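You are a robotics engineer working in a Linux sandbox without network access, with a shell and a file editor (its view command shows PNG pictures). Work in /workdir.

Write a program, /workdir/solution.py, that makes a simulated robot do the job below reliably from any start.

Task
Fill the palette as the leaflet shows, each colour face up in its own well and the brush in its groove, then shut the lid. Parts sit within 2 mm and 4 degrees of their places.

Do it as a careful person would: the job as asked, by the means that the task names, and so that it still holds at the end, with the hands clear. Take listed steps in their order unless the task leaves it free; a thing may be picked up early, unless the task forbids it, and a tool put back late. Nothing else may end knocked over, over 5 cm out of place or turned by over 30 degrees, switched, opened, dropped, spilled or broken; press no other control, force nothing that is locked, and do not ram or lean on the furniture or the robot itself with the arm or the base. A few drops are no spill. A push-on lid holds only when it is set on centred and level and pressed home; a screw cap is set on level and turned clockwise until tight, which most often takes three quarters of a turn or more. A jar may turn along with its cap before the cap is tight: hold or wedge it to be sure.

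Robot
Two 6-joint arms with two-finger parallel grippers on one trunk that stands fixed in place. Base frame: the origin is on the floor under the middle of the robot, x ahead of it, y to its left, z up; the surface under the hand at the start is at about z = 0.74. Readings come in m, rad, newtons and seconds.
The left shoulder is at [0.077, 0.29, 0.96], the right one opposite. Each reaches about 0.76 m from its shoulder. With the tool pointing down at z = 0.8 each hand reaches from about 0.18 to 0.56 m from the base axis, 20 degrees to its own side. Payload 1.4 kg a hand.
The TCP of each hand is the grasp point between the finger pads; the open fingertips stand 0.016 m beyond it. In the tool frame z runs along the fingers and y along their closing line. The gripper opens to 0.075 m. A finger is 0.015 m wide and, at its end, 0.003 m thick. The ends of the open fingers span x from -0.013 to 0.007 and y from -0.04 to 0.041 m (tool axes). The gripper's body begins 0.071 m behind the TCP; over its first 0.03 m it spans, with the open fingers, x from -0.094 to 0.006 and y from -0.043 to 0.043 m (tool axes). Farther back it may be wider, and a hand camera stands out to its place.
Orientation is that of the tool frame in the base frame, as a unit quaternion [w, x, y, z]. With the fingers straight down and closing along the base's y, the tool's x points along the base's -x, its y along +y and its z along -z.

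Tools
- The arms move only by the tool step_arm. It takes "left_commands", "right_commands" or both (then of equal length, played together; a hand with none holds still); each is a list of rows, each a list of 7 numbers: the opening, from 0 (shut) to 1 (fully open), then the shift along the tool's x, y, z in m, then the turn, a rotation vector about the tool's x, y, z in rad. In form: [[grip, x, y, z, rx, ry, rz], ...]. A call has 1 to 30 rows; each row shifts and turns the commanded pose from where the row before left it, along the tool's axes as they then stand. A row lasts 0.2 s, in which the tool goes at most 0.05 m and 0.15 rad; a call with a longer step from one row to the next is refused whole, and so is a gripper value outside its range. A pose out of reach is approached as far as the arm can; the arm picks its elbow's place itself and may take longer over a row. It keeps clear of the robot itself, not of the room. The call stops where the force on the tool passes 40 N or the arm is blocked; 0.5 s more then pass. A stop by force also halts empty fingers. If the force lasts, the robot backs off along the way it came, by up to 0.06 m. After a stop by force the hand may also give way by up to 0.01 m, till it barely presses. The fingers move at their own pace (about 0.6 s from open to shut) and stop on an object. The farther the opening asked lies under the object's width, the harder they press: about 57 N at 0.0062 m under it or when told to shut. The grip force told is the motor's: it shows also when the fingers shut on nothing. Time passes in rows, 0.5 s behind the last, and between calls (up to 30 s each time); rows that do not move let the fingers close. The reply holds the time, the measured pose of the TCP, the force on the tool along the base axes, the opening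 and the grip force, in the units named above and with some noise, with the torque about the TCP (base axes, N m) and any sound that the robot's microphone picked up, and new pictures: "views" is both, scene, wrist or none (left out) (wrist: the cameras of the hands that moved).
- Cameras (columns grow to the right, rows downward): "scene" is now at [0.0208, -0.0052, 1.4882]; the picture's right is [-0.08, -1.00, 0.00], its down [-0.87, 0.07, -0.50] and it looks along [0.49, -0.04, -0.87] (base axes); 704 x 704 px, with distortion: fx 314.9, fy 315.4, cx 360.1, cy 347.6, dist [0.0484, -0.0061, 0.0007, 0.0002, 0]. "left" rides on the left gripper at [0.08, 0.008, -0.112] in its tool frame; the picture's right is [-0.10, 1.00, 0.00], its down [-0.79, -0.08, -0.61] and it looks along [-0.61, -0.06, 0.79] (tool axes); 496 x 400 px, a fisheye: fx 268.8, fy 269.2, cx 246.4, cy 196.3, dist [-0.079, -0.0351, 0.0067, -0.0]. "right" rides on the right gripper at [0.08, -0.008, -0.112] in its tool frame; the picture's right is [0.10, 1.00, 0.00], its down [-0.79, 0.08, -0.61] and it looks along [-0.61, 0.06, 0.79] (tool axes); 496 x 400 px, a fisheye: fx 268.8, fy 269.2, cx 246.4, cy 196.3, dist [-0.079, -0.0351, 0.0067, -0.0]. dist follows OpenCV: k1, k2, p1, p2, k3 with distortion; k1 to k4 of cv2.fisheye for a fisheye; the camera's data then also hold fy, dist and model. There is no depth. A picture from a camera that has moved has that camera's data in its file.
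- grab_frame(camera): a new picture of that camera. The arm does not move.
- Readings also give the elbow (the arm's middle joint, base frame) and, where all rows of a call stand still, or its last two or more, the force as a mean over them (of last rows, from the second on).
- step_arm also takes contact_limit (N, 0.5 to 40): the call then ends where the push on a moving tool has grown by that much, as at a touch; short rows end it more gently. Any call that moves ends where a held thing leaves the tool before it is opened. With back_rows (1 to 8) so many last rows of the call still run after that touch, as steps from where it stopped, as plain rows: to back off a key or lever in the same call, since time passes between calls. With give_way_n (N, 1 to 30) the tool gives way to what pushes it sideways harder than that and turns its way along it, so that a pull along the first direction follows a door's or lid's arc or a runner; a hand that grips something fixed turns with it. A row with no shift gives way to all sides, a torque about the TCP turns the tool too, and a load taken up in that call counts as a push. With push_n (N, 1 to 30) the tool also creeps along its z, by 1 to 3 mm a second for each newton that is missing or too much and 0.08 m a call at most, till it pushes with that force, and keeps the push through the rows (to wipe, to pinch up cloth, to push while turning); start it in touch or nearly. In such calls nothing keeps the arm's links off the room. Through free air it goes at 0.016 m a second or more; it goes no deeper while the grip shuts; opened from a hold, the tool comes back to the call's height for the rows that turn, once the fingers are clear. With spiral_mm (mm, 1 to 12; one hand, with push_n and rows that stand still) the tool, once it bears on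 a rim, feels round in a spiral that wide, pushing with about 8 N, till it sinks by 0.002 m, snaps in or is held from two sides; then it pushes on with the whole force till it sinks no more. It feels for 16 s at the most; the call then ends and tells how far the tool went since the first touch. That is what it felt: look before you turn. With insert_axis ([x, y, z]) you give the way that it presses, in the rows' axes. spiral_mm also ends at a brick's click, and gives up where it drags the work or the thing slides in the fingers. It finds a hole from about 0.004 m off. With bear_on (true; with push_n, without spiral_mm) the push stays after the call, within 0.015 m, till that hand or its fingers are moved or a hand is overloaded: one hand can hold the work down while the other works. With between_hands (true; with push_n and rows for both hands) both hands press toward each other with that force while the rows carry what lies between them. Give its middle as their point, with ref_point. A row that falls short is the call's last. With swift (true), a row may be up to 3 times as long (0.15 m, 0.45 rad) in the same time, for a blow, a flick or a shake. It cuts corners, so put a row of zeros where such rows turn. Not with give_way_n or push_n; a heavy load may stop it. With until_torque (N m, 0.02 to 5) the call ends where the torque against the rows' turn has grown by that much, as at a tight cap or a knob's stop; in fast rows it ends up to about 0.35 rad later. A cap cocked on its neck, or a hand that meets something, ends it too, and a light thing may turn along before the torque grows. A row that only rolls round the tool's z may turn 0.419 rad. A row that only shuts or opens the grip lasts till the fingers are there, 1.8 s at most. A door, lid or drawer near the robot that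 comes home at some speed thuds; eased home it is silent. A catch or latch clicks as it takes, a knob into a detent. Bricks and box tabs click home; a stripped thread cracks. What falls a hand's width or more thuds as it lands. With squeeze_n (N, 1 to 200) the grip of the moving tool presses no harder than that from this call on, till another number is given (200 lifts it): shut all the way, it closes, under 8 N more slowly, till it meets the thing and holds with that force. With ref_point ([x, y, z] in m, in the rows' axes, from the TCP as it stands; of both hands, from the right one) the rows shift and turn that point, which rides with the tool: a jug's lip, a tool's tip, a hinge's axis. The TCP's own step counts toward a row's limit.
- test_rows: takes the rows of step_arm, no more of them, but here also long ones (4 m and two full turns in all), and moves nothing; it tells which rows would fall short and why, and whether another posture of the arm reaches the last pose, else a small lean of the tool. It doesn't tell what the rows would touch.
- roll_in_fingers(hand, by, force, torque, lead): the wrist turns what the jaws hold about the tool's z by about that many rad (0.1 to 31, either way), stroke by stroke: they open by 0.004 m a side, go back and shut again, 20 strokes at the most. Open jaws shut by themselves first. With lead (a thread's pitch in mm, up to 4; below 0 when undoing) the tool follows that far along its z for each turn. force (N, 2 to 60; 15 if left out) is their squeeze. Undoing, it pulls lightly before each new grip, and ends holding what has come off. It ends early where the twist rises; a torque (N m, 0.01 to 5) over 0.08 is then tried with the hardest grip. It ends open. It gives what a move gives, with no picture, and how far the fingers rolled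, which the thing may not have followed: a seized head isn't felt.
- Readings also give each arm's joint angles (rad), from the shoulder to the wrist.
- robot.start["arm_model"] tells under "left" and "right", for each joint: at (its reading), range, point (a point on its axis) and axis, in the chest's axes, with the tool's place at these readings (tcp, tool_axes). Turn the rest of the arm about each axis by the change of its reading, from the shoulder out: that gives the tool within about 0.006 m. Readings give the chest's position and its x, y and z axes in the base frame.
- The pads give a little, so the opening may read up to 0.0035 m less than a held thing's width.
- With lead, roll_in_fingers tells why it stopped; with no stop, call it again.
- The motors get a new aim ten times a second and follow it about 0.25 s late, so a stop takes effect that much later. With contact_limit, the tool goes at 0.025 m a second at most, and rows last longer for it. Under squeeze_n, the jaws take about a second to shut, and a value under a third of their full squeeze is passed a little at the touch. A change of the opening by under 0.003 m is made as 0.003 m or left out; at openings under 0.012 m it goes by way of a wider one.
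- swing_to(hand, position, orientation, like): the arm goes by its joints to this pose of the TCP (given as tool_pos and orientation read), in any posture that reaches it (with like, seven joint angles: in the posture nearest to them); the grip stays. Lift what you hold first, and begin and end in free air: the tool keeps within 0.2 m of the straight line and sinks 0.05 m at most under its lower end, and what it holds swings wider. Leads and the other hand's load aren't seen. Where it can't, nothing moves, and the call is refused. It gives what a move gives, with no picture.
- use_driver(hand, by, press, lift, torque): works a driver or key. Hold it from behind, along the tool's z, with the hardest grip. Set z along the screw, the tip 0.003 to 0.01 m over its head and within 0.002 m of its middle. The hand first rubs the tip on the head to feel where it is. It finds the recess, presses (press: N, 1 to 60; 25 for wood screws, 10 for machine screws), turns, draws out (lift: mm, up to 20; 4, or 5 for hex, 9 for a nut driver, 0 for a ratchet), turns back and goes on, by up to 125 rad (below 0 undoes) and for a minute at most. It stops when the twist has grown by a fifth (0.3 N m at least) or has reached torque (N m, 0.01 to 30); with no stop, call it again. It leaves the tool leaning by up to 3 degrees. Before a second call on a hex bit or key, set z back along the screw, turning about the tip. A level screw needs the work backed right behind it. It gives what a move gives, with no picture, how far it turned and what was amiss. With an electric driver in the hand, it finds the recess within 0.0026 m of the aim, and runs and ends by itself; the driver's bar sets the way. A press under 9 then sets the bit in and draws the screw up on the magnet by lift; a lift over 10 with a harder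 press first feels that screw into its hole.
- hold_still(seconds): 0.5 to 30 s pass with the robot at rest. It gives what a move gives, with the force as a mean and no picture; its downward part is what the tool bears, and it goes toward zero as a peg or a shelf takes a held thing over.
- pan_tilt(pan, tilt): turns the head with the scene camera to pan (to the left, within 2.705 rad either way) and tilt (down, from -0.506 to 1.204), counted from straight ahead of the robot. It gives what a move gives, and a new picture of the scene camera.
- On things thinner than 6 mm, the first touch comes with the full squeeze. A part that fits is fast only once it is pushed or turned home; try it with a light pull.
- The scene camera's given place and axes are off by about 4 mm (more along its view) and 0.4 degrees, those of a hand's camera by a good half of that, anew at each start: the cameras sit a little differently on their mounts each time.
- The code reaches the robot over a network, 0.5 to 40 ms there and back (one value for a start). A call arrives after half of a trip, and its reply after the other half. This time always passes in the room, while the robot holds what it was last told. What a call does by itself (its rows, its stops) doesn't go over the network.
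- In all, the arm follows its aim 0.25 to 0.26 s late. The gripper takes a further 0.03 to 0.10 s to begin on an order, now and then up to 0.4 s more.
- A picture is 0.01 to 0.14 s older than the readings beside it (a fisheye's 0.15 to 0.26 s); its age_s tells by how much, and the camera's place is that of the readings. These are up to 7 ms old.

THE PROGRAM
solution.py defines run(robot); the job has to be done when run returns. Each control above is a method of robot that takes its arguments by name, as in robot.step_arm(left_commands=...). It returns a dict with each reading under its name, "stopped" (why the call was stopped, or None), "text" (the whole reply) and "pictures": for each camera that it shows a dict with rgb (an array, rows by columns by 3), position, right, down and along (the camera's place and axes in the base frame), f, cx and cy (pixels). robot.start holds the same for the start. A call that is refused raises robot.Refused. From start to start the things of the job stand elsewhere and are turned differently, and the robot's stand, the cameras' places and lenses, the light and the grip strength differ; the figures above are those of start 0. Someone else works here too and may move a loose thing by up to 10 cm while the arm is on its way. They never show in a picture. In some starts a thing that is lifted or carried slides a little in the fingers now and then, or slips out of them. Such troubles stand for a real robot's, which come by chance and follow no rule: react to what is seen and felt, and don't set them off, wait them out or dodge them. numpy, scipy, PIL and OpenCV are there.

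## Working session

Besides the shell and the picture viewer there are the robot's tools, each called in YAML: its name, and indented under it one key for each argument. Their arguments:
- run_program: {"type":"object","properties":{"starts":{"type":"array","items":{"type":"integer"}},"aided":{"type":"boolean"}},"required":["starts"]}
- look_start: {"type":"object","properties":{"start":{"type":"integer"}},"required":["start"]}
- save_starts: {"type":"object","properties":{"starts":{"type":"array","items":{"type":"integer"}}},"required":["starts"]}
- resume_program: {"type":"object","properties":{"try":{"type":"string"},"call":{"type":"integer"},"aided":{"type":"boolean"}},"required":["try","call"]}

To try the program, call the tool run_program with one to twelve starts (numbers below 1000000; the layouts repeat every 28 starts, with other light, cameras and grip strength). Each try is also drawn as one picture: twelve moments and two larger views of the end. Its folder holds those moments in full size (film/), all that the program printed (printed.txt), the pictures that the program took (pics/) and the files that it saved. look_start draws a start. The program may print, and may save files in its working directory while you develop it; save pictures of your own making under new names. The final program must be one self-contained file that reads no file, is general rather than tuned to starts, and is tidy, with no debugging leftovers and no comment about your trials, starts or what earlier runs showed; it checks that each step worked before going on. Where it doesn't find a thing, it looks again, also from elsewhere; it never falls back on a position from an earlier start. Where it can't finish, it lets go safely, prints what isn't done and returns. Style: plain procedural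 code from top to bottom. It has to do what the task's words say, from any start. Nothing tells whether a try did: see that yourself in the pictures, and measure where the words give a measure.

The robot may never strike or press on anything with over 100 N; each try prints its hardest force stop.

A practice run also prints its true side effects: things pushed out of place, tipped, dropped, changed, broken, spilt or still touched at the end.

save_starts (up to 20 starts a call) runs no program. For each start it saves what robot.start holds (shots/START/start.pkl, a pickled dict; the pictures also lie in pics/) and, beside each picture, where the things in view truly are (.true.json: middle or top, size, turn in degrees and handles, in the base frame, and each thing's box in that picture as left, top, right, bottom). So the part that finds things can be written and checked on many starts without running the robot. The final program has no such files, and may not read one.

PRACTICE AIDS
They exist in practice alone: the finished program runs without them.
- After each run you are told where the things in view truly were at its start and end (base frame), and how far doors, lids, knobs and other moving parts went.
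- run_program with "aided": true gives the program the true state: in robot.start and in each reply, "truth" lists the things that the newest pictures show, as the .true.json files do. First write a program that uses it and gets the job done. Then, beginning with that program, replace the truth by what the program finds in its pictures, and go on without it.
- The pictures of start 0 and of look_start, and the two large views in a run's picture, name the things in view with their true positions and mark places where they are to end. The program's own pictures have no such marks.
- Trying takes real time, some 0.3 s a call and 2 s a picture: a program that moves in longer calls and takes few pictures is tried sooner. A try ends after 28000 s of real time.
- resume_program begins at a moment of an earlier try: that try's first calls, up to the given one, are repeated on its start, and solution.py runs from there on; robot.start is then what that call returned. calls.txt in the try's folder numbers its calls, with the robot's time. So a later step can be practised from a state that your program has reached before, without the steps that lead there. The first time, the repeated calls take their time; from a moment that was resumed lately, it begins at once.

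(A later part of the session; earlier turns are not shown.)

View /workdir/view/a.png

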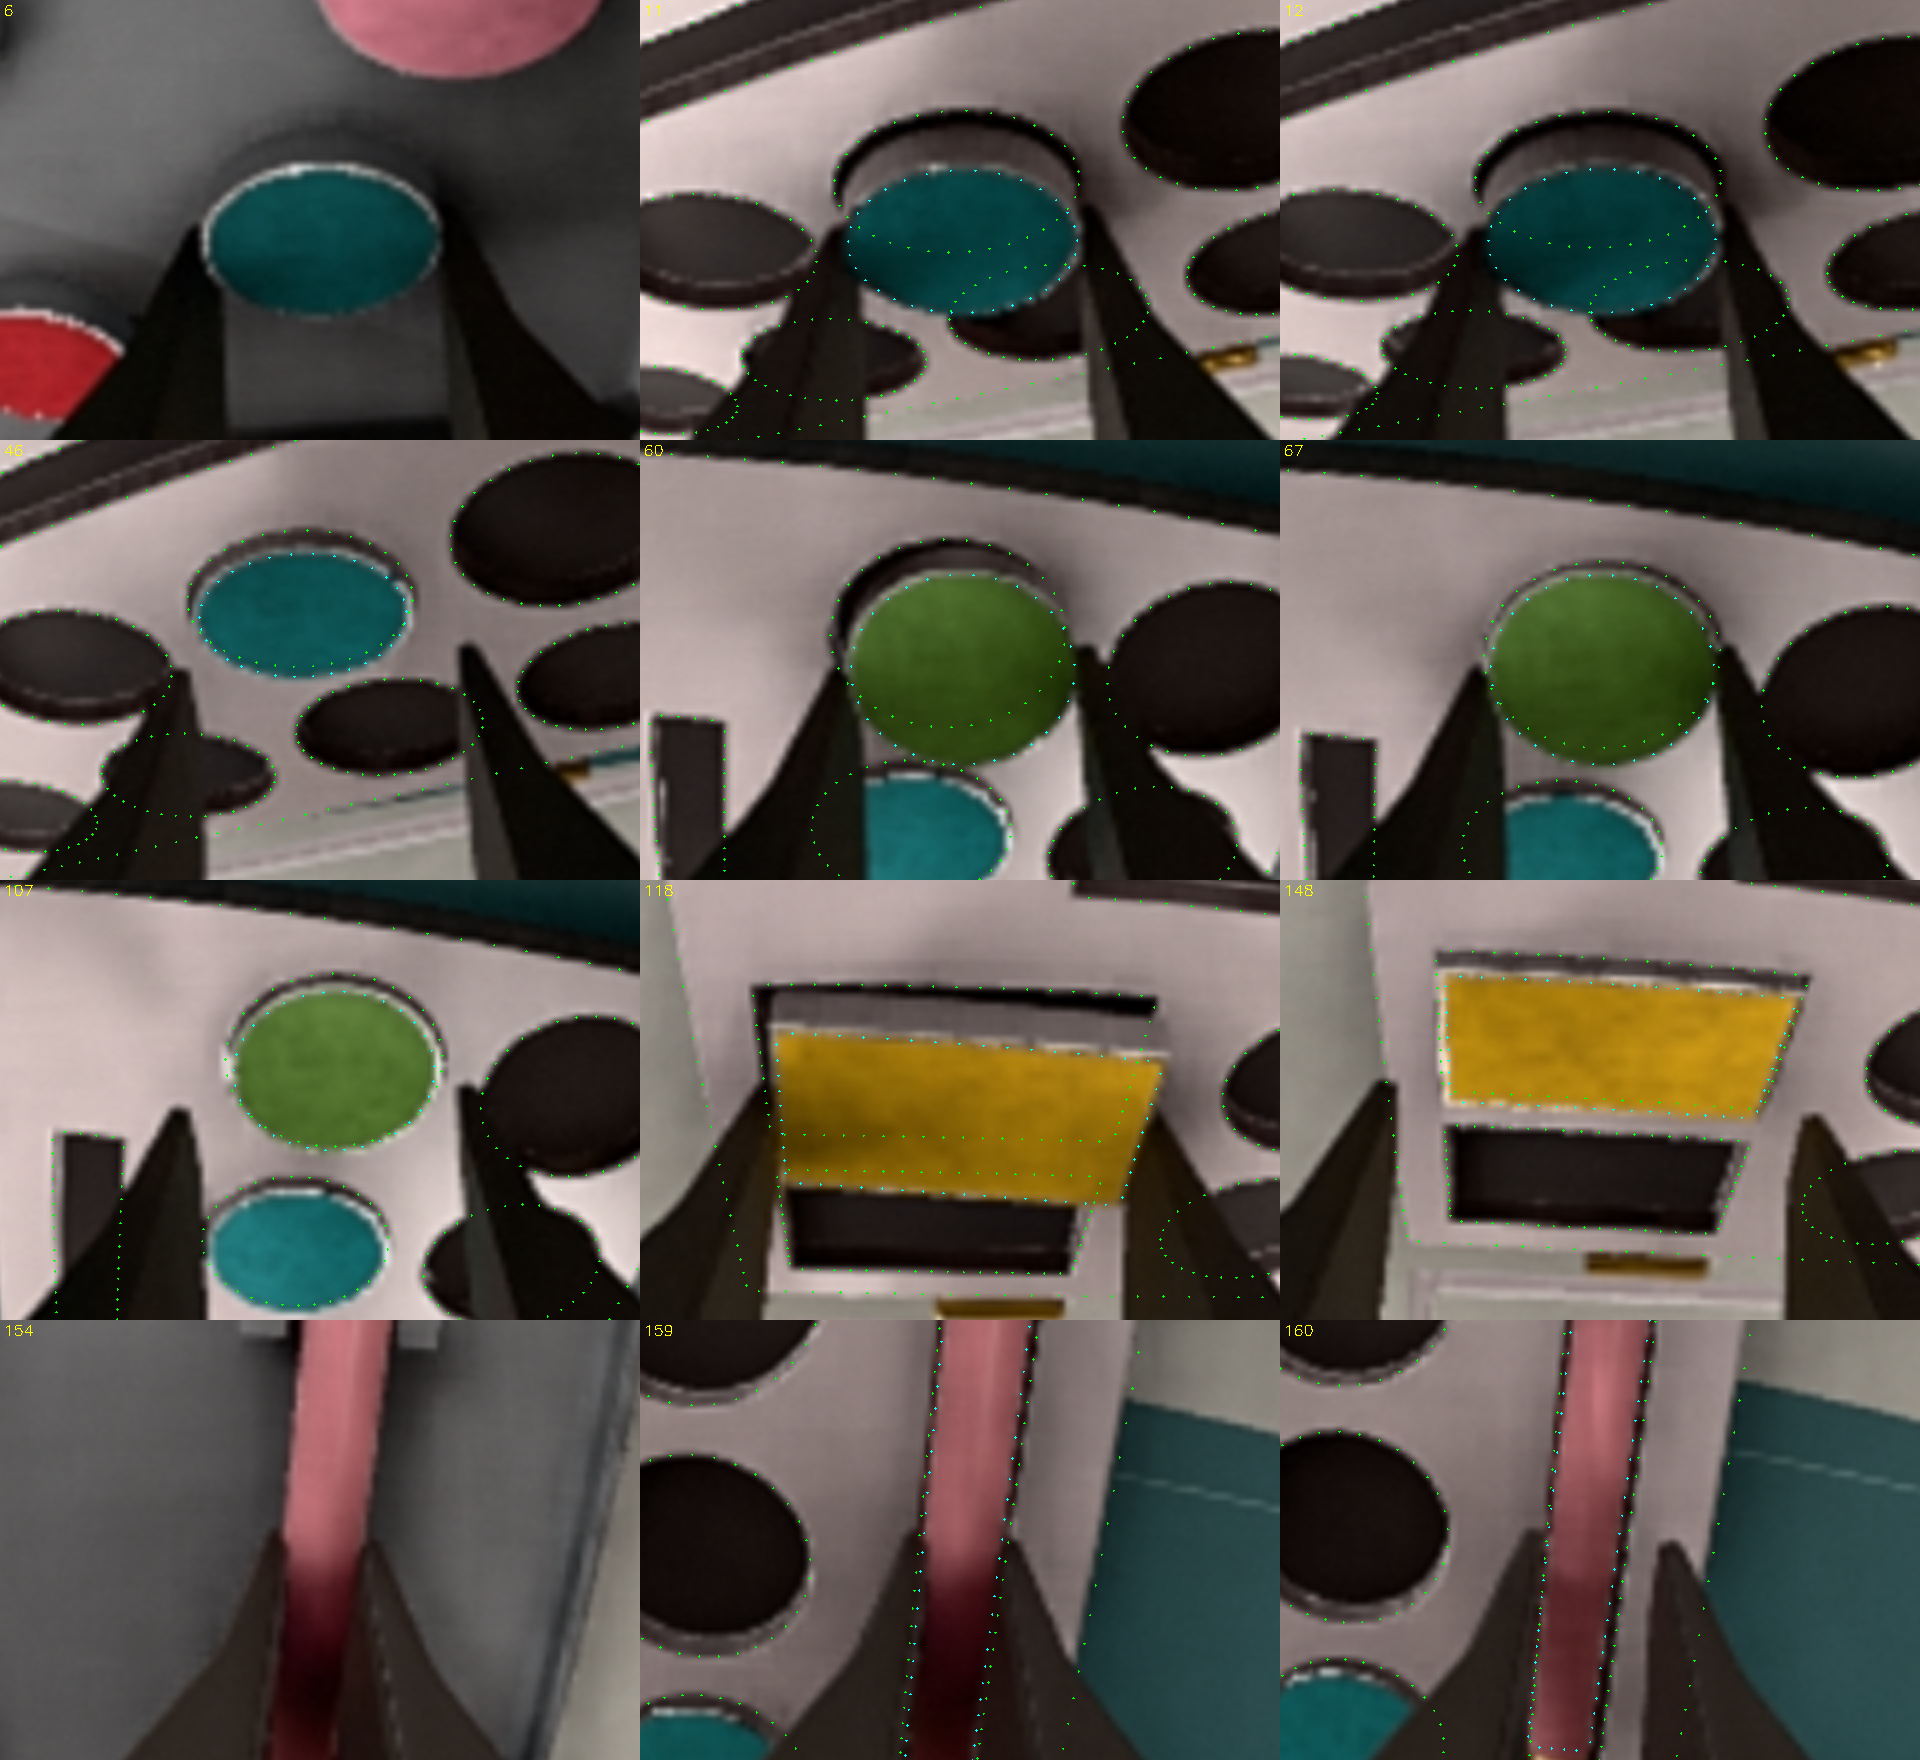

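```bash
cd /workdir && ls && wc -l src/*.py dev/*.py && cat build.py
```

```text
build.py
dev
pics
runs
shots
solution.py
src
start0
view
  134 src/a_head.py
  356 src/b_see.py
   66 src/c_plan.py
   83 src/d_move.py
   19 src/z_dev.py
   12 dev/a10.py
   31 dev/a2.py
   15 dev/a3.py
   15 dev/a4.py
   14 dev/a5.py
   54 dev/a6.py
   23 dev/a7.py
   14 dev/a8.py
   13 dev/a9.py
   39 dev/base.py
   41 dev/cam.py
   30 dev/e1.py
   21 dev/e2.py
   10 dev/e3.py
   24 dev/fit0.py
   32 dev/g1.py
   26 dev/kin.py
   12 dev/mont.py
   32 dev/reach.py
   31 dev/show.py
   18 dev/t1.py
   28 dev/t2.py
   29 dev/t3.py
   62 dev/x1.py
   42 dev/x2.py
   14 dev/x3.py
   65 dev/x4.py
   40 dev/x5.py
   68 dev/x6.py
    9 dev/xlib.py
 1522 total
import glob,sys,re
extra=[a for a in sys.argv[1:] if a.endswith('.py')]
final='final' in sys.argv
s='\n\n'.join(open(f).read() for f in sorted(glob.glob('/workdir/src/*.py'))+extra)
if final:
    s='\n'.join(l for l in s.split('\n') if not l.rstrip().endswith('#DEV')).rstrip()+'\n'
    s=re.sub(r'\n{4,}','\n\n\n',s)
open('/workdir/solution.py','w').write(s); compile(s,'solution.py','exec'); print(len(s.split('\n')),'lines')
```

```bash
cd /workdir && cat src/a_head.py src/b_see.py
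```

```text
"""Fill the make-up palette as its leaflet shows, then shut the lid.

The head camera finds the things roughly. Each grasp and each insertion is then
steered by the hand's own camera, by fitting the known outlines of the parts and
of the wells to its picture, because the arm's readings are too far off for it.
"""
from types import SimpleNamespace

import cv2
import numpy as np
from scipy.spatial.transform import Rotation

# ---------------------------------------------------------------- the things

TABLE_Z = 0.74
CASE_HALF = np.array([0.116, 0.060])
CASE_HEIGHT = 0.011
HINGE_Y = 0.063
LID_LENGTH = 0.126
LID_THICKNESS = 0.008
LID_OPEN = np.radians(108)

# Half lengths of a part, of its coloured face and of its well. A part's frame
# lies in the middle of its face; that of the brush lies on its axis.
ROUND = SimpleNamespace(half=(0.016, 0.016), face=(0.0153, 0.0153), well=(0.0164, 0.0164),
                        height=0.0075, seated=0.002, lying=0.0115, bite=0.0035)
OBLONG = SimpleNamespace(half=(0.024, 0.015), face=(0.0233, 0.0143), well=(0.0245, 0.0155),
                         height=0.0075, seated=0.002, lying=0.0115, bite=0.0035)
BRUSH = SimpleNamespace(half=(0.070, 0.005), face=(0.047, 0.005), well=(0.0714, 0.006),
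                        height=0.005, seated=0.0, lying=0.016, bite=0.003)

# What the leaflet shows. Places are in the case's frame: on its top face, with x
# toward the oblong wells and y toward the hinge. Colours are relative to the table's.
LEAFLET = {
    "purple": (2, ROUND, (0.029, 0.036), (0.67, 0.38, 0.85)),
    "red": (2, ROUND, (-0.011, 0.036), (1.01, 0.26, 0.31)),
    "orange": (2, ROUND, (-0.051, 0.036), (1.18, 0.76, 0.55)),
    "pink": (2, ROUND, (-0.091, 0.036), (1.19, 0.77, 0.89)),
    "brown": (3, ROUND, (0.029, -0.004), (0.64, 0.40, 0.26)),
    "blue": (3, ROUND, (-0.011, -0.004), (0.32, 0.46, 0.94)),
    "teal": (3, ROUND, (-0.051, -0.004), (0.24, 0.78, 0.84)),
    "green": (3, ROUND, (-0.091, -0.004), (0.68, 0.90, 0.53)),
    "yellow": (4, OBLONG, (0.083, -0.004), (1.25, 1.03, 0.53)),
    "cream": (4, OBLONG, (0.083, 0.036), (1.30, 1.22, 1.12)),
    "brush": (5, BRUSH, (0.0, -0.041), (1.19, 0.77, 0.89)),
}
CASE_COLOUR = (1.10, 1.02, 1.08)
WELL_COLOUR = (0.25, 0.24, 0.25)

# ---------------------------------------------------------------- the hand

FULL_OPENING = 0.075
TIP_FRONT, TIP_BACK, TIP_END = 0.007, -0.0036, 0.0142
TIP = np.array([0.005, 0.0, 0.0162])
WRIST = np.array([-0.0435, 0.0, -0.167])
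SHOULDER_OFFSET, UPPER_ARM, FOREARM, WRIST_LINK = 0.02, 0.264, 0.2524, 0.0737
WRIST_BEND_LIMIT, WRIST_TURN_LIMIT = 1.775, 2.059
POINTING_DOWN = np.diag([-1.0, 1.0, -1.0])
UP = np.array([0.0, 0.0, 1.0])


# ---------------------------------------------------------------- geometry

def turn(vector):
    return cv2.Rodrigues(np.asarray(vector, float))[0]


def frame(position=(0, 0, 0), axes=None):
    pose = np.eye(4)
    pose[:3, 3] = position
    if axes is not None:
        pose[:3, :3] = axes
    return pose


def flat_frame(x, y, z, yaw=0.0):
    return frame((x, y, z), turn(UP * yaw))


def inverse(pose):
    return frame(-pose[:3, :3].T @ pose[:3, 3], pose[:3, :3].T)


def carry(pose, points):
    return np.asarray(points) @ pose[:3, :3].T + pose[:3, 3]


def yaw_of(pose):
    return np.arctan2(pose[1, 0], pose[0, 0])


def tilt_of(pose):
    return np.arccos(np.clip(pose[2, 2], -1, 1))


def wrap(angle, period=2 * np.pi):
    return (angle + period / 2) % period - period / 2


def unit(vectors):
    return vectors / (np.linalg.norm(vectors, axis=-1, keepdims=True) + 1e-12)


def box_points(xs, ys, zs):
    return np.array(np.meshgrid(xs, ys, zs), float).reshape(3, -1).T


def outline(shape, half, spacing=0.003):
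    """Points on a circle or rectangle round the origin, and their outward normals."""
    if shape is ROUND:
        angles = np.linspace(0, 2 * np.pi, int(2 * np.pi * half[0] / spacing), endpoint=False)
        normals = np.c_[np.cos(angles), np.sin(angles), 0 * angles]
        return normals * half[0], normals
    points, normals = [], []
    for axis in (0, 1):
        reach = half[1 - axis] - 0.002
        for sign in (-1, 1):
            for along in np.linspace(-reach, reach, int(2 * reach / spacing) + 2):
                points.append(np.eye(3)[axis] * sign * half[axis] + np.eye(3)[1 - axis] * along)
                normals.append(np.eye(3)[axis] * sign)
    return np.array(points), np.array(normals)


def covers(shape, half, x, y):
    if shape is ROUND:
        return np.hypot(x, y) <= half[0]
    return (abs(x) <= half[0]) & (abs(y) <= half[1])


def seat_of(part):
    """Where the part belongs, in the case's frame."""
    return flat_frame(*part.well, part.shape.seated)


# ---------------------------------------------------------------- cameras

def given_camera(picture):
    axes = np.array([picture["right"], picture["down"], picture["along"]], float).T
    u, _, v = np.linalg.svd(axes)
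    return frame(picture["position"], u @ v)


def project(view, points):
    """The pixels at which the view shows these points of the base frame."""
    lens = view.picture
    k = lens["dist"]
    x, y, z = carry(inverse(view.camera), points).T
    if lens.get("model") == "fisheye":
        radius = np.hypot(x, y) + 1e-12
        angle = np.minimum(np.arctan2(radius, z), 1.3)
        scale = angle * np.polyval([k[3], k[2], k[1], k[0], 1], angle ** 2) / radius
        u, v = x * scale, y * scale
    else:
        x, y = x / np.maximum(z, 0.05), y / np.maximum(z, 0.05)
        r2 = np.minimum(x * x + y * y, 4.0)
        scale = np.polyval([k[4], k[1], k[0], 1], r2)
        u = x * scale + 2 * k[2] * x * y + k[3] * (r2 + 2 * x * x)
        v = y * scale + 2 * k[3] * x * y + k[2] * (r2 + 2 * y * y)
    return np.c_[lens["f"] * u + lens["cx"], lens.get("fy", lens["f"]) * v + lens["cy"]]


def sample(image, pixels):
    pixels = pixels.astype(np.float32)
    return cv2.remap(image, pixels[..., 0], pixels[..., 1], cv2.INTER_LINEAR)


def top_view(view, middle, half, pitch):
    """The picture laid onto the level plane through middle: columns along x, rows along y."""
    xs = middle[0] + np.arange(-half[0], half[0], pitch)
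    ys = middle[1] + np.arange(-half[1], half[1], pitch)
    pixels = project(view, box_points(xs, ys, [middle[2]])).reshape(len(ys), len(xs), 2)
    return sample(view.rgb, pixels), (sample(view.free, pixels) > 0.99).astype(np.float32), xs, ys


def table_white(view):
    """The table's colour in this view, taken as the middling hue of its bright part."""
    top, seen, _, _ = top_view(view, (0.42, 0.0, TABLE_Z), (0.24, 0.5), 0.005)
    colours = top[seen > 0]
    level = colours.mean(1)
    plain = np.ptp(colours, axis=1) < 0.35 * level
    bright = plain & (level >= np.percentile(level[plain], 45))
    unclipped = bright & (colours.max(1) < 250)
    use = unclipped if unclipped.sum() > 0.1 * bright.sum() else bright
    return np.median(colours[use] / level[use, None], 0) * np.median(level[bright])


def head_view(picture):
    rgb = picture["rgb"].astype(np.float32)
    view = SimpleNamespace(picture=picture, camera=given_camera(picture), rgb=rgb,
                           free=np.ones(rgb.shape[:2], np.float32), near=False)
    view.rgb = rgb / table_white(view).astype(np.float32)
    return view


def blank_out(free, view, points, margin):
    """Mark what a convex body with these corners hides."""
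    hull = cv2.convexHull(np.round(project(view, points) * 8).astype(np.int32))
    cv2.fillConvexPoly(free, hull, 0, shift=3)
    cv2.polylines(free, [hull], True, 0, 2 * margin, shift=3)


def finger_thickness(back):
    return np.interp(back, [0, 0.02, 0.034, 0.08], [0.0022, 0.006, 0.0105, 0.028])


def finger_rear(back):
    return np.interp(back, [0, 0.02, 0.07, 0.08], [TIP_BACK, -0.0205, -0.075, -0.075])


def finger_points(opening, side, backs):
    """Corners of a finger's sections, so far back from its end, in the tool frame."""
    return np.vstack([box_points([TIP_FRONT, finger_rear(back)],
                                 side * (opening / 2 + np.array([0, finger_thickness(back)])),
                                 [TIP_END - back]) for back in backs])


def hand_view(hand, picture, opening):
    """A hand camera's picture, placed by its calibrated mount, with the gripper masked."""
    tool = given_camera(picture) @ inverse(hand.given_mount)
    rgb = picture["rgb"].astype(np.float32) / hand.white
    view = SimpleNamespace(picture=picture, camera=tool @ hand.mount, tool=tool, rgb=rgb,
                           opening=opening, near=True)
    rows, columns = np.indices(rgb.shape[:2])
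    in_lens = np.hypot(columns - picture["cx"], rows - picture["cy"]) < 0.86 * picture["f"]
    view.free = in_lens.astype(np.float32)
    for side in (-1, 1):
        for backs in ((0, 0.02), (0.02, 0.034), (0.034, 0.055, 0.08)):
            blank_out(view.free, view, carry(tool, finger_points(opening, side, backs)), 1)
    body = box_points([-0.094, 0.008], np.linspace(-0.07, 0.07, 5), [-0.064, -0.13])
    blank_out(view.free, view, carry(tool, body), 2)
    return view


def body_points(shape):
    rim = outline(shape, shape.half)[0] if shape is ROUND else box_points(
        [-shape.half[0], shape.half[0]], [-shape.half[1], shape.half[1]], [0])
    top = shape.height if shape is BRUSH else 0.0
    return np.vstack([rim + UP * top, rim - UP * shape.height])


# ---------------------------------------------------------------- finding things roughly

def hue_and_saturation(rgb):
    rgb = np.asarray(rgb, np.float32)
    a = rgb[..., 0] - (rgb[..., 1] + rgb[..., 2]) / 2
    b = 0.866 * (rgb[..., 1] - rgb[..., 2])
    return np.degrees(np.arctan2(b, a)), np.hypot(a, b) / (rgb.mean(-1) + 0.02)


def likeness(view, rgb, part):
    """From 0 to 1, how much each pixel looks like the part's colour."""
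    hue, saturation = hue_and_saturation(rgb)
    own_hue, own_saturation = hue_and_saturation(part.colour)
    level = rgb.mean(-1) / np.mean(part.colour)
    if part.name == "cream":
        warm = (rgb[..., 0] - rgb[..., 2]) / (rgb.mean(-1) + 0.02)
        return (np.interp(level, [0.55, 0.9], [0, 1]) * np.interp(saturation, [0.3, 0.4], [1, 0])
                * np.interp(warm, [-0.03, 0.08], [0.6, 1]))
    fits = np.interp(abs(wrap(hue - own_hue, 360)), [10, 19], [1, 0])
    fits *= np.interp(saturation / own_saturation, [0.35, 0.6, 1.9, 2.5], [0, 1, 1, 0])
    if view.near:
        return fits * np.interp(level, [0.12, 0.25], [0, 1])
    return fits * np.interp(level, [0.5, 0.7, 1.35, 1.7], [0.15 * (level.max() > 0), 1, 1, 0])


def stencil_grid(radius, pitch, yaw):
    steps = np.arange(-int(radius / pitch) - 1, int(radius / pitch) + 2) * pitch
    x, y = np.meshgrid(steps, steps)
    return x * np.cos(yaw) + y * np.sin(yaw), y * np.cos(yaw) - x * np.sin(yaw)


def slide(image, stencil):
    return cv2.filter2D(image.astype(np.float32), -1, stencil.astype(np.float32),
                        borderType=cv2.BORDER_CONSTANT)


def spot_part(view, part, middle, half, yaws, skip=None):
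    """Best match of the part's shape and colour near middle, as (score, pose)."""
    shape = part.shape
    pitch = 0.0015 if view.near else 0.002
    border = shape.half[0] + 0.01
    top, seen, xs, ys = top_view(view, middle, np.add(half, border), pitch)
    like = likeness(view, top, part) * seen
    allowed = (abs(xs - middle[0]) <= half[0]) & (abs(ys - middle[1]) <= half[1])[:, None]
    if skip is not None:
        allowed &= ~skip(*np.meshgrid(xs, ys))
    best = (0.0, None)
    for yaw in ([0.0] if shape is ROUND else yaws):
        x, y = stencil_grid(np.hypot(*shape.face) + 0.012, pitch, yaw)
        inside = covers(shape, np.subtract(shape.face, 0.001), x, y)
        around = covers(shape, np.add(shape.face, 0.008), x, y)
        around &= ~covers(shape, np.add(shape.face, 0.002), x, y)
        score = slide(like, inside) / np.maximum(slide(seen, inside), 0.6 * inside.sum())
        score -= slide(like, around) / np.maximum(slide(seen, around), 0.3 * around.sum())
        score = cv2.GaussianBlur(score, (0, 0), 0.7) * allowed
        row, column = np.unravel_index(score.argmax(), score.shape)
        if score[row, column] > best[0]:
            best = (score[row, column], flat_frame(xs[column], ys[row], middle[2], yaw))
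    return best


def spot_case(view, parts, middle, half, yaws, free=None):
    """Best correlation with a drawing of the case as it should be now, as (score, pose)."""
    pitch = 0.003
    masked = SimpleNamespace(**{**vars(view), "free": view.free if free is None else free})
    top, seen, xs, ys = top_view(masked, middle, np.add(half, 0.13), pitch)
    top = cv2.split(top * seen[..., None])
    squares = sum(channel ** 2 for channel in top)
    allowed = (abs(xs - middle[0]) <= half[0]) & (abs(ys - middle[1]) <= half[1])[:, None]
    best = (0.0, None)
    for yaw in yaws:
        x, y = stencil_grid(np.hypot(*CASE_HALF), pitch, yaw)
        area = covers(OBLONG, CASE_HALF, x, y)
        drawing = np.ones(x.shape + (3,)) * CASE_COLOUR
        for part in parts:
            dx, dy = x - part.well[0], y - part.well[1]
            drawing[covers(part.shape, part.shape.well, dx, dy)] = WELL_COLOUR
            if part.placed:
                drawing[covers(part.shape, part.shape.face, dx, dy)] = part.colour
        drawing = cv2.split(cv2.GaussianBlur(drawing, (0, 0), 0.7) * area[..., None])
        count = np.maximum(slide(seen, area), 1)
        shared = 0
        spread_top = slide(squares, area)
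        spread_drawing = slide(seen, sum(channel ** 2 for channel in drawing))
        for real, drawn in zip(top, drawing):
            sum_real, sum_drawn = slide(real, area), slide(seen, drawn)
            shared = shared + slide(real, drawn) - sum_real * sum_drawn / count
            spread_top -= sum_real ** 2 / count
            spread_drawing -= sum_drawn ** 2 / count
        score = shared / np.sqrt(np.maximum(spread_top, 1) * np.maximum(spread_drawing, 1))
        score *= allowed * np.minimum(count / (0.45 * area.sum()), 1)
        row, column = np.unravel_index(score.argmax(), score.shape)
        if score[row, column] > best[0]:
            best = (score[row, column], flat_frame(xs[column], ys[row], middle[2], yaw))
    return best


# ---------------------------------------------------------------- fitting outlines

def edge_set(points, normals, signal, free, weight=1.0, signed=True):
    """Outline points at which the colour, weighed by signal, falls along the normals."""
    return SimpleNamespace(points=points, normals=normals, signal=np.float32(signal), free=free,
                           weight=weight, signed=signed)


def find_edges(view, pose, edges, reach):
    """Look across each outline point for the steepest step.

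    Gives the points that the view shows, with the step's pixel, direction and weight.
    """
    points = carry(pose, edges.points)
    normals = edges.normals @ pose[:3, :3].T
    at = project(view, points)
    facing = np.where(abs(edges.normals[:, 2:]) < 1e-6, pose[:3, 2], points - view.camera[:3, 3])
    tangent = unit(project(view, points + 1e-4 * unit(np.cross(facing, normals))) - at)
    across = np.c_[tangent[:, 1], -tangent[:, 0]]
    across *= np.sign(((project(view, points + 1e-4 * normals) - at) * across).sum(1))[:, None]
    steps = np.arange(-reach - 1, reach + 1.01, 0.25)
    line = at[:, None] + steps[:, None] * across[:, None]
    profile = sum(sample(view.rgb, line + side * tangent[:, None]) for side in (-0.7, 0, 0.7)) / 3
    fall = (profile[:, :-6] - profile[:, 6:]) @ edges.signal
    fall = fall if edges.signed else abs(fall)
    open_line = sample(edges.free, line)[:, 3:-3] > 0.5
    fall = fall * open_line
    steps = steps[3:-3]
    index = np.arange(len(at))
    peak = np.clip(fall.argmax(1), 1, len(steps) - 2)
    before, top, after = (fall[index, peak + shift] for shift in (-1, 0, 1))
    fine = np.clip(0.5 * (before - after) / np.minimum(before - 2 * top + after, -1e-9), -1, 1)
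    found = at + (steps[peak] + 0.25 * fine)[:, None] * across
    shown = open_line[:, abs(steps) <= 1].all(1)
    if not shown.any():
        return edges.points[shown], found[shown], across[shown], top[shown]
    strong = np.clip(top / max(np.percentile(top[shown], 75), 0.03) * 2 - 0.4, 0, 1)
    strong *= (top >= before) & (top >= after)
    return edges.points[shown], found[shown], across[shown], (strong * edges.weight)[shown]


def fit_pose(view, pose, edge_sets, reaches, slack=(0.02, 0.02, 0.02, 0.1, 0.1, 0.3)):
    """Move pose until its outlines lie on the picture's edges, as (pose, share that do).

    edge_sets(pose) lists the outlines. slack is the doubt of the first pose: shifts
    along and turns about its own axes.
    """
    first, stiffness, share = pose, 1 / np.square(slack), 0.0
    for reach in reaches:
        found = [find_edges(view, pose, edges, reach) for edges in edge_sets(pose)]
        points, pixels, across, strength = (np.concatenate(column) for column in zip(*found))
        if np.count_nonzero(strength) < 8:
            return pose, 0.0
        for scale in np.array([0.5, 0.3, 0.2, 0.2]) * reach:
            at = project(view, carry(pose, points))
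            miss = ((pixels - at) * across).sum(1)
            slope = np.array([((project(view, carry(pose, points + 1e-5 * axis)) - at) * across).sum(1)
                              for axis in np.eye(3)]).T / 1e-5
            slope = np.c_[slope, np.cross(points, slope)]
            weight = strength / (1 + (miss / scale) ** 2) ** 2 / (0.5 * reach) ** 2 / 0.3
            moved = inverse(first) @ pose
            moved = np.r_[moved[:3, 3], Rotation.from_matrix(moved[:3, :3]).as_rotvec()]
            step = np.linalg.solve(slope.T @ (slope * weight[:, None]) + np.diag(stiffness),
                                   slope.T @ (miss * weight) - stiffness * moved)
            pose = pose @ frame(step[:3], turn(step[3:]))
        share = np.mean((abs(miss) < 0.8) & (strength > 0))
    return pose, share


def colour_signal(part):
    """Weights of red, green and blue that tell the part's face from all greys."""
    if part.name == "cream":
        return np.array([0.8, 0.3, -0.7])
    return unit(np.array(part.colour) - np.mean(part.colour))


def part_edges(view, part, pose, free, weight=1.0):
    """The part's outlines in its own frame."""
    shape = part.shape
    if shape is not BRUSH:
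        return [edge_set(*outline(shape, shape.face, 0.0015), colour_signal(part), free, weight)]
    eye = carry(inverse(pose), view.camera[:3, 3])
    toward = unit(eye * [0, 1, 1])
    beside = np.cross([1, 0, 0], toward)
    radius, reach = shape.face[1], shape.face[0]
    along = np.outer(np.arange(-reach + 0.004, reach - 0.003, 0.002), [1, 0, 0])
    sets = [edge_set(along + side * radius * beside, np.tile(side * beside, (len(along), 1)),
                     colour_signal(part), free, weight) for side in (-1, 1)]
    arc = radius * np.array([np.cos(a) * toward + np.sin(a) * beside for a in np.linspace(-0.5, 0.5, 5)])
    for end in (-1, 1):
        sets.append(edge_set(arc + [end * reach, 0, 0], np.tile([end, 0.0, 0.0], (len(arc), 1)),
                             (0.1, -0.7, 0.9), free, weight))
    return sets


def fit_part(view, part, pose, reaches, slack=(0.02, 0.02, 0.02, 0.05, 0.05, 0.3)):
    slack = np.array(slack)
    if part.shape is ROUND:
        slack[5] = 1e-4
    if part.shape is BRUSH:
        slack[3] = 1e-4
    return fit_pose(view, pose, lambda now: part_edges(view, part, now, view.free), reaches, slack)


def fit_case(view, parts, pose, reaches, free=None):
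    """Fit the empty wells, the case's rim and, less trusted, the parts that are in."""
    free = view.free if free is None else free

    def edge_sets(now):
        beside_parts, sets = free.copy(), []
        for part in parts:
            if part.placed:
                seat = seat_of(part)
                blank_out(beside_parts, view, carry(now @ seat, body_points(part.shape)), 1)
                for edges in part_edges(view, part, now @ seat, free, 0.1):
                    edges.points = carry(seat, edges.points)
                    sets.append(edges)
        for part in parts:
            if not part.placed:
                points, normals = outline(part.shape, part.shape.well)
                sets.append(edge_set(points + [*part.well, 0], normals, (-0.4, -0.3, -0.3), beside_parts))
        rim = outline(OBLONG, CASE_HALF, 0.005)
        return sets + [edge_set(*rim, (0.7, -0.1, 0.2), beside_parts, 0.4)]

    return fit_pose(view, pose, edge_sets, reaches)


def finger_edges(opening, free):
    """The outlines of the fingers' ends as their camera sees them, in the tool frame."""
    points, normals = [], []
    for side in (-1, 1):
        for back in np.arange(0.002, 0.034, 0.001):
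            outer = np.polyval([253.6, -10.04, 0.288, 0.0022], back)
            points.append([TIP_FRONT, side * (opening / 2 + outer), TIP_END - back])
            normals.append([0, side, 0.2])
            if back < 0.02:
                points.append([np.polyval([8.9, -1, TIP_BACK], back), side * opening / 2, TIP_END - back])
                normals.append([0, -side, 0.01])
        for outer in (0.0008, 0.0011, 0.0014):
            points.append([TIP_FRONT, side * (opening / 2 + outer), TIP_END])
            normals.append([0, 0, 1])
    return [edge_set(np.array(points), np.array(normals), (-0.4, -0.3, -0.3), free)]


def fit_mount(hand, view):
    """Where the camera truly sits on the gripper, as (mount, share of the outline that fits)."""
    dark = SimpleNamespace(**{**vars(view), "rgb": np.log(view.rgb + 0.25)})
    edges = finger_edges(view.opening, np.ones_like(view.free))
    tool, share = fit_pose(dark, view.tool, lambda now: edges, (9, 7, 5, 3, 2, 1.5, 1.5),
                           (0.01, 0.01, 0.01, 0.001, 0.001, 0.001))
    return inverse(tool) @ view.camera, share
```

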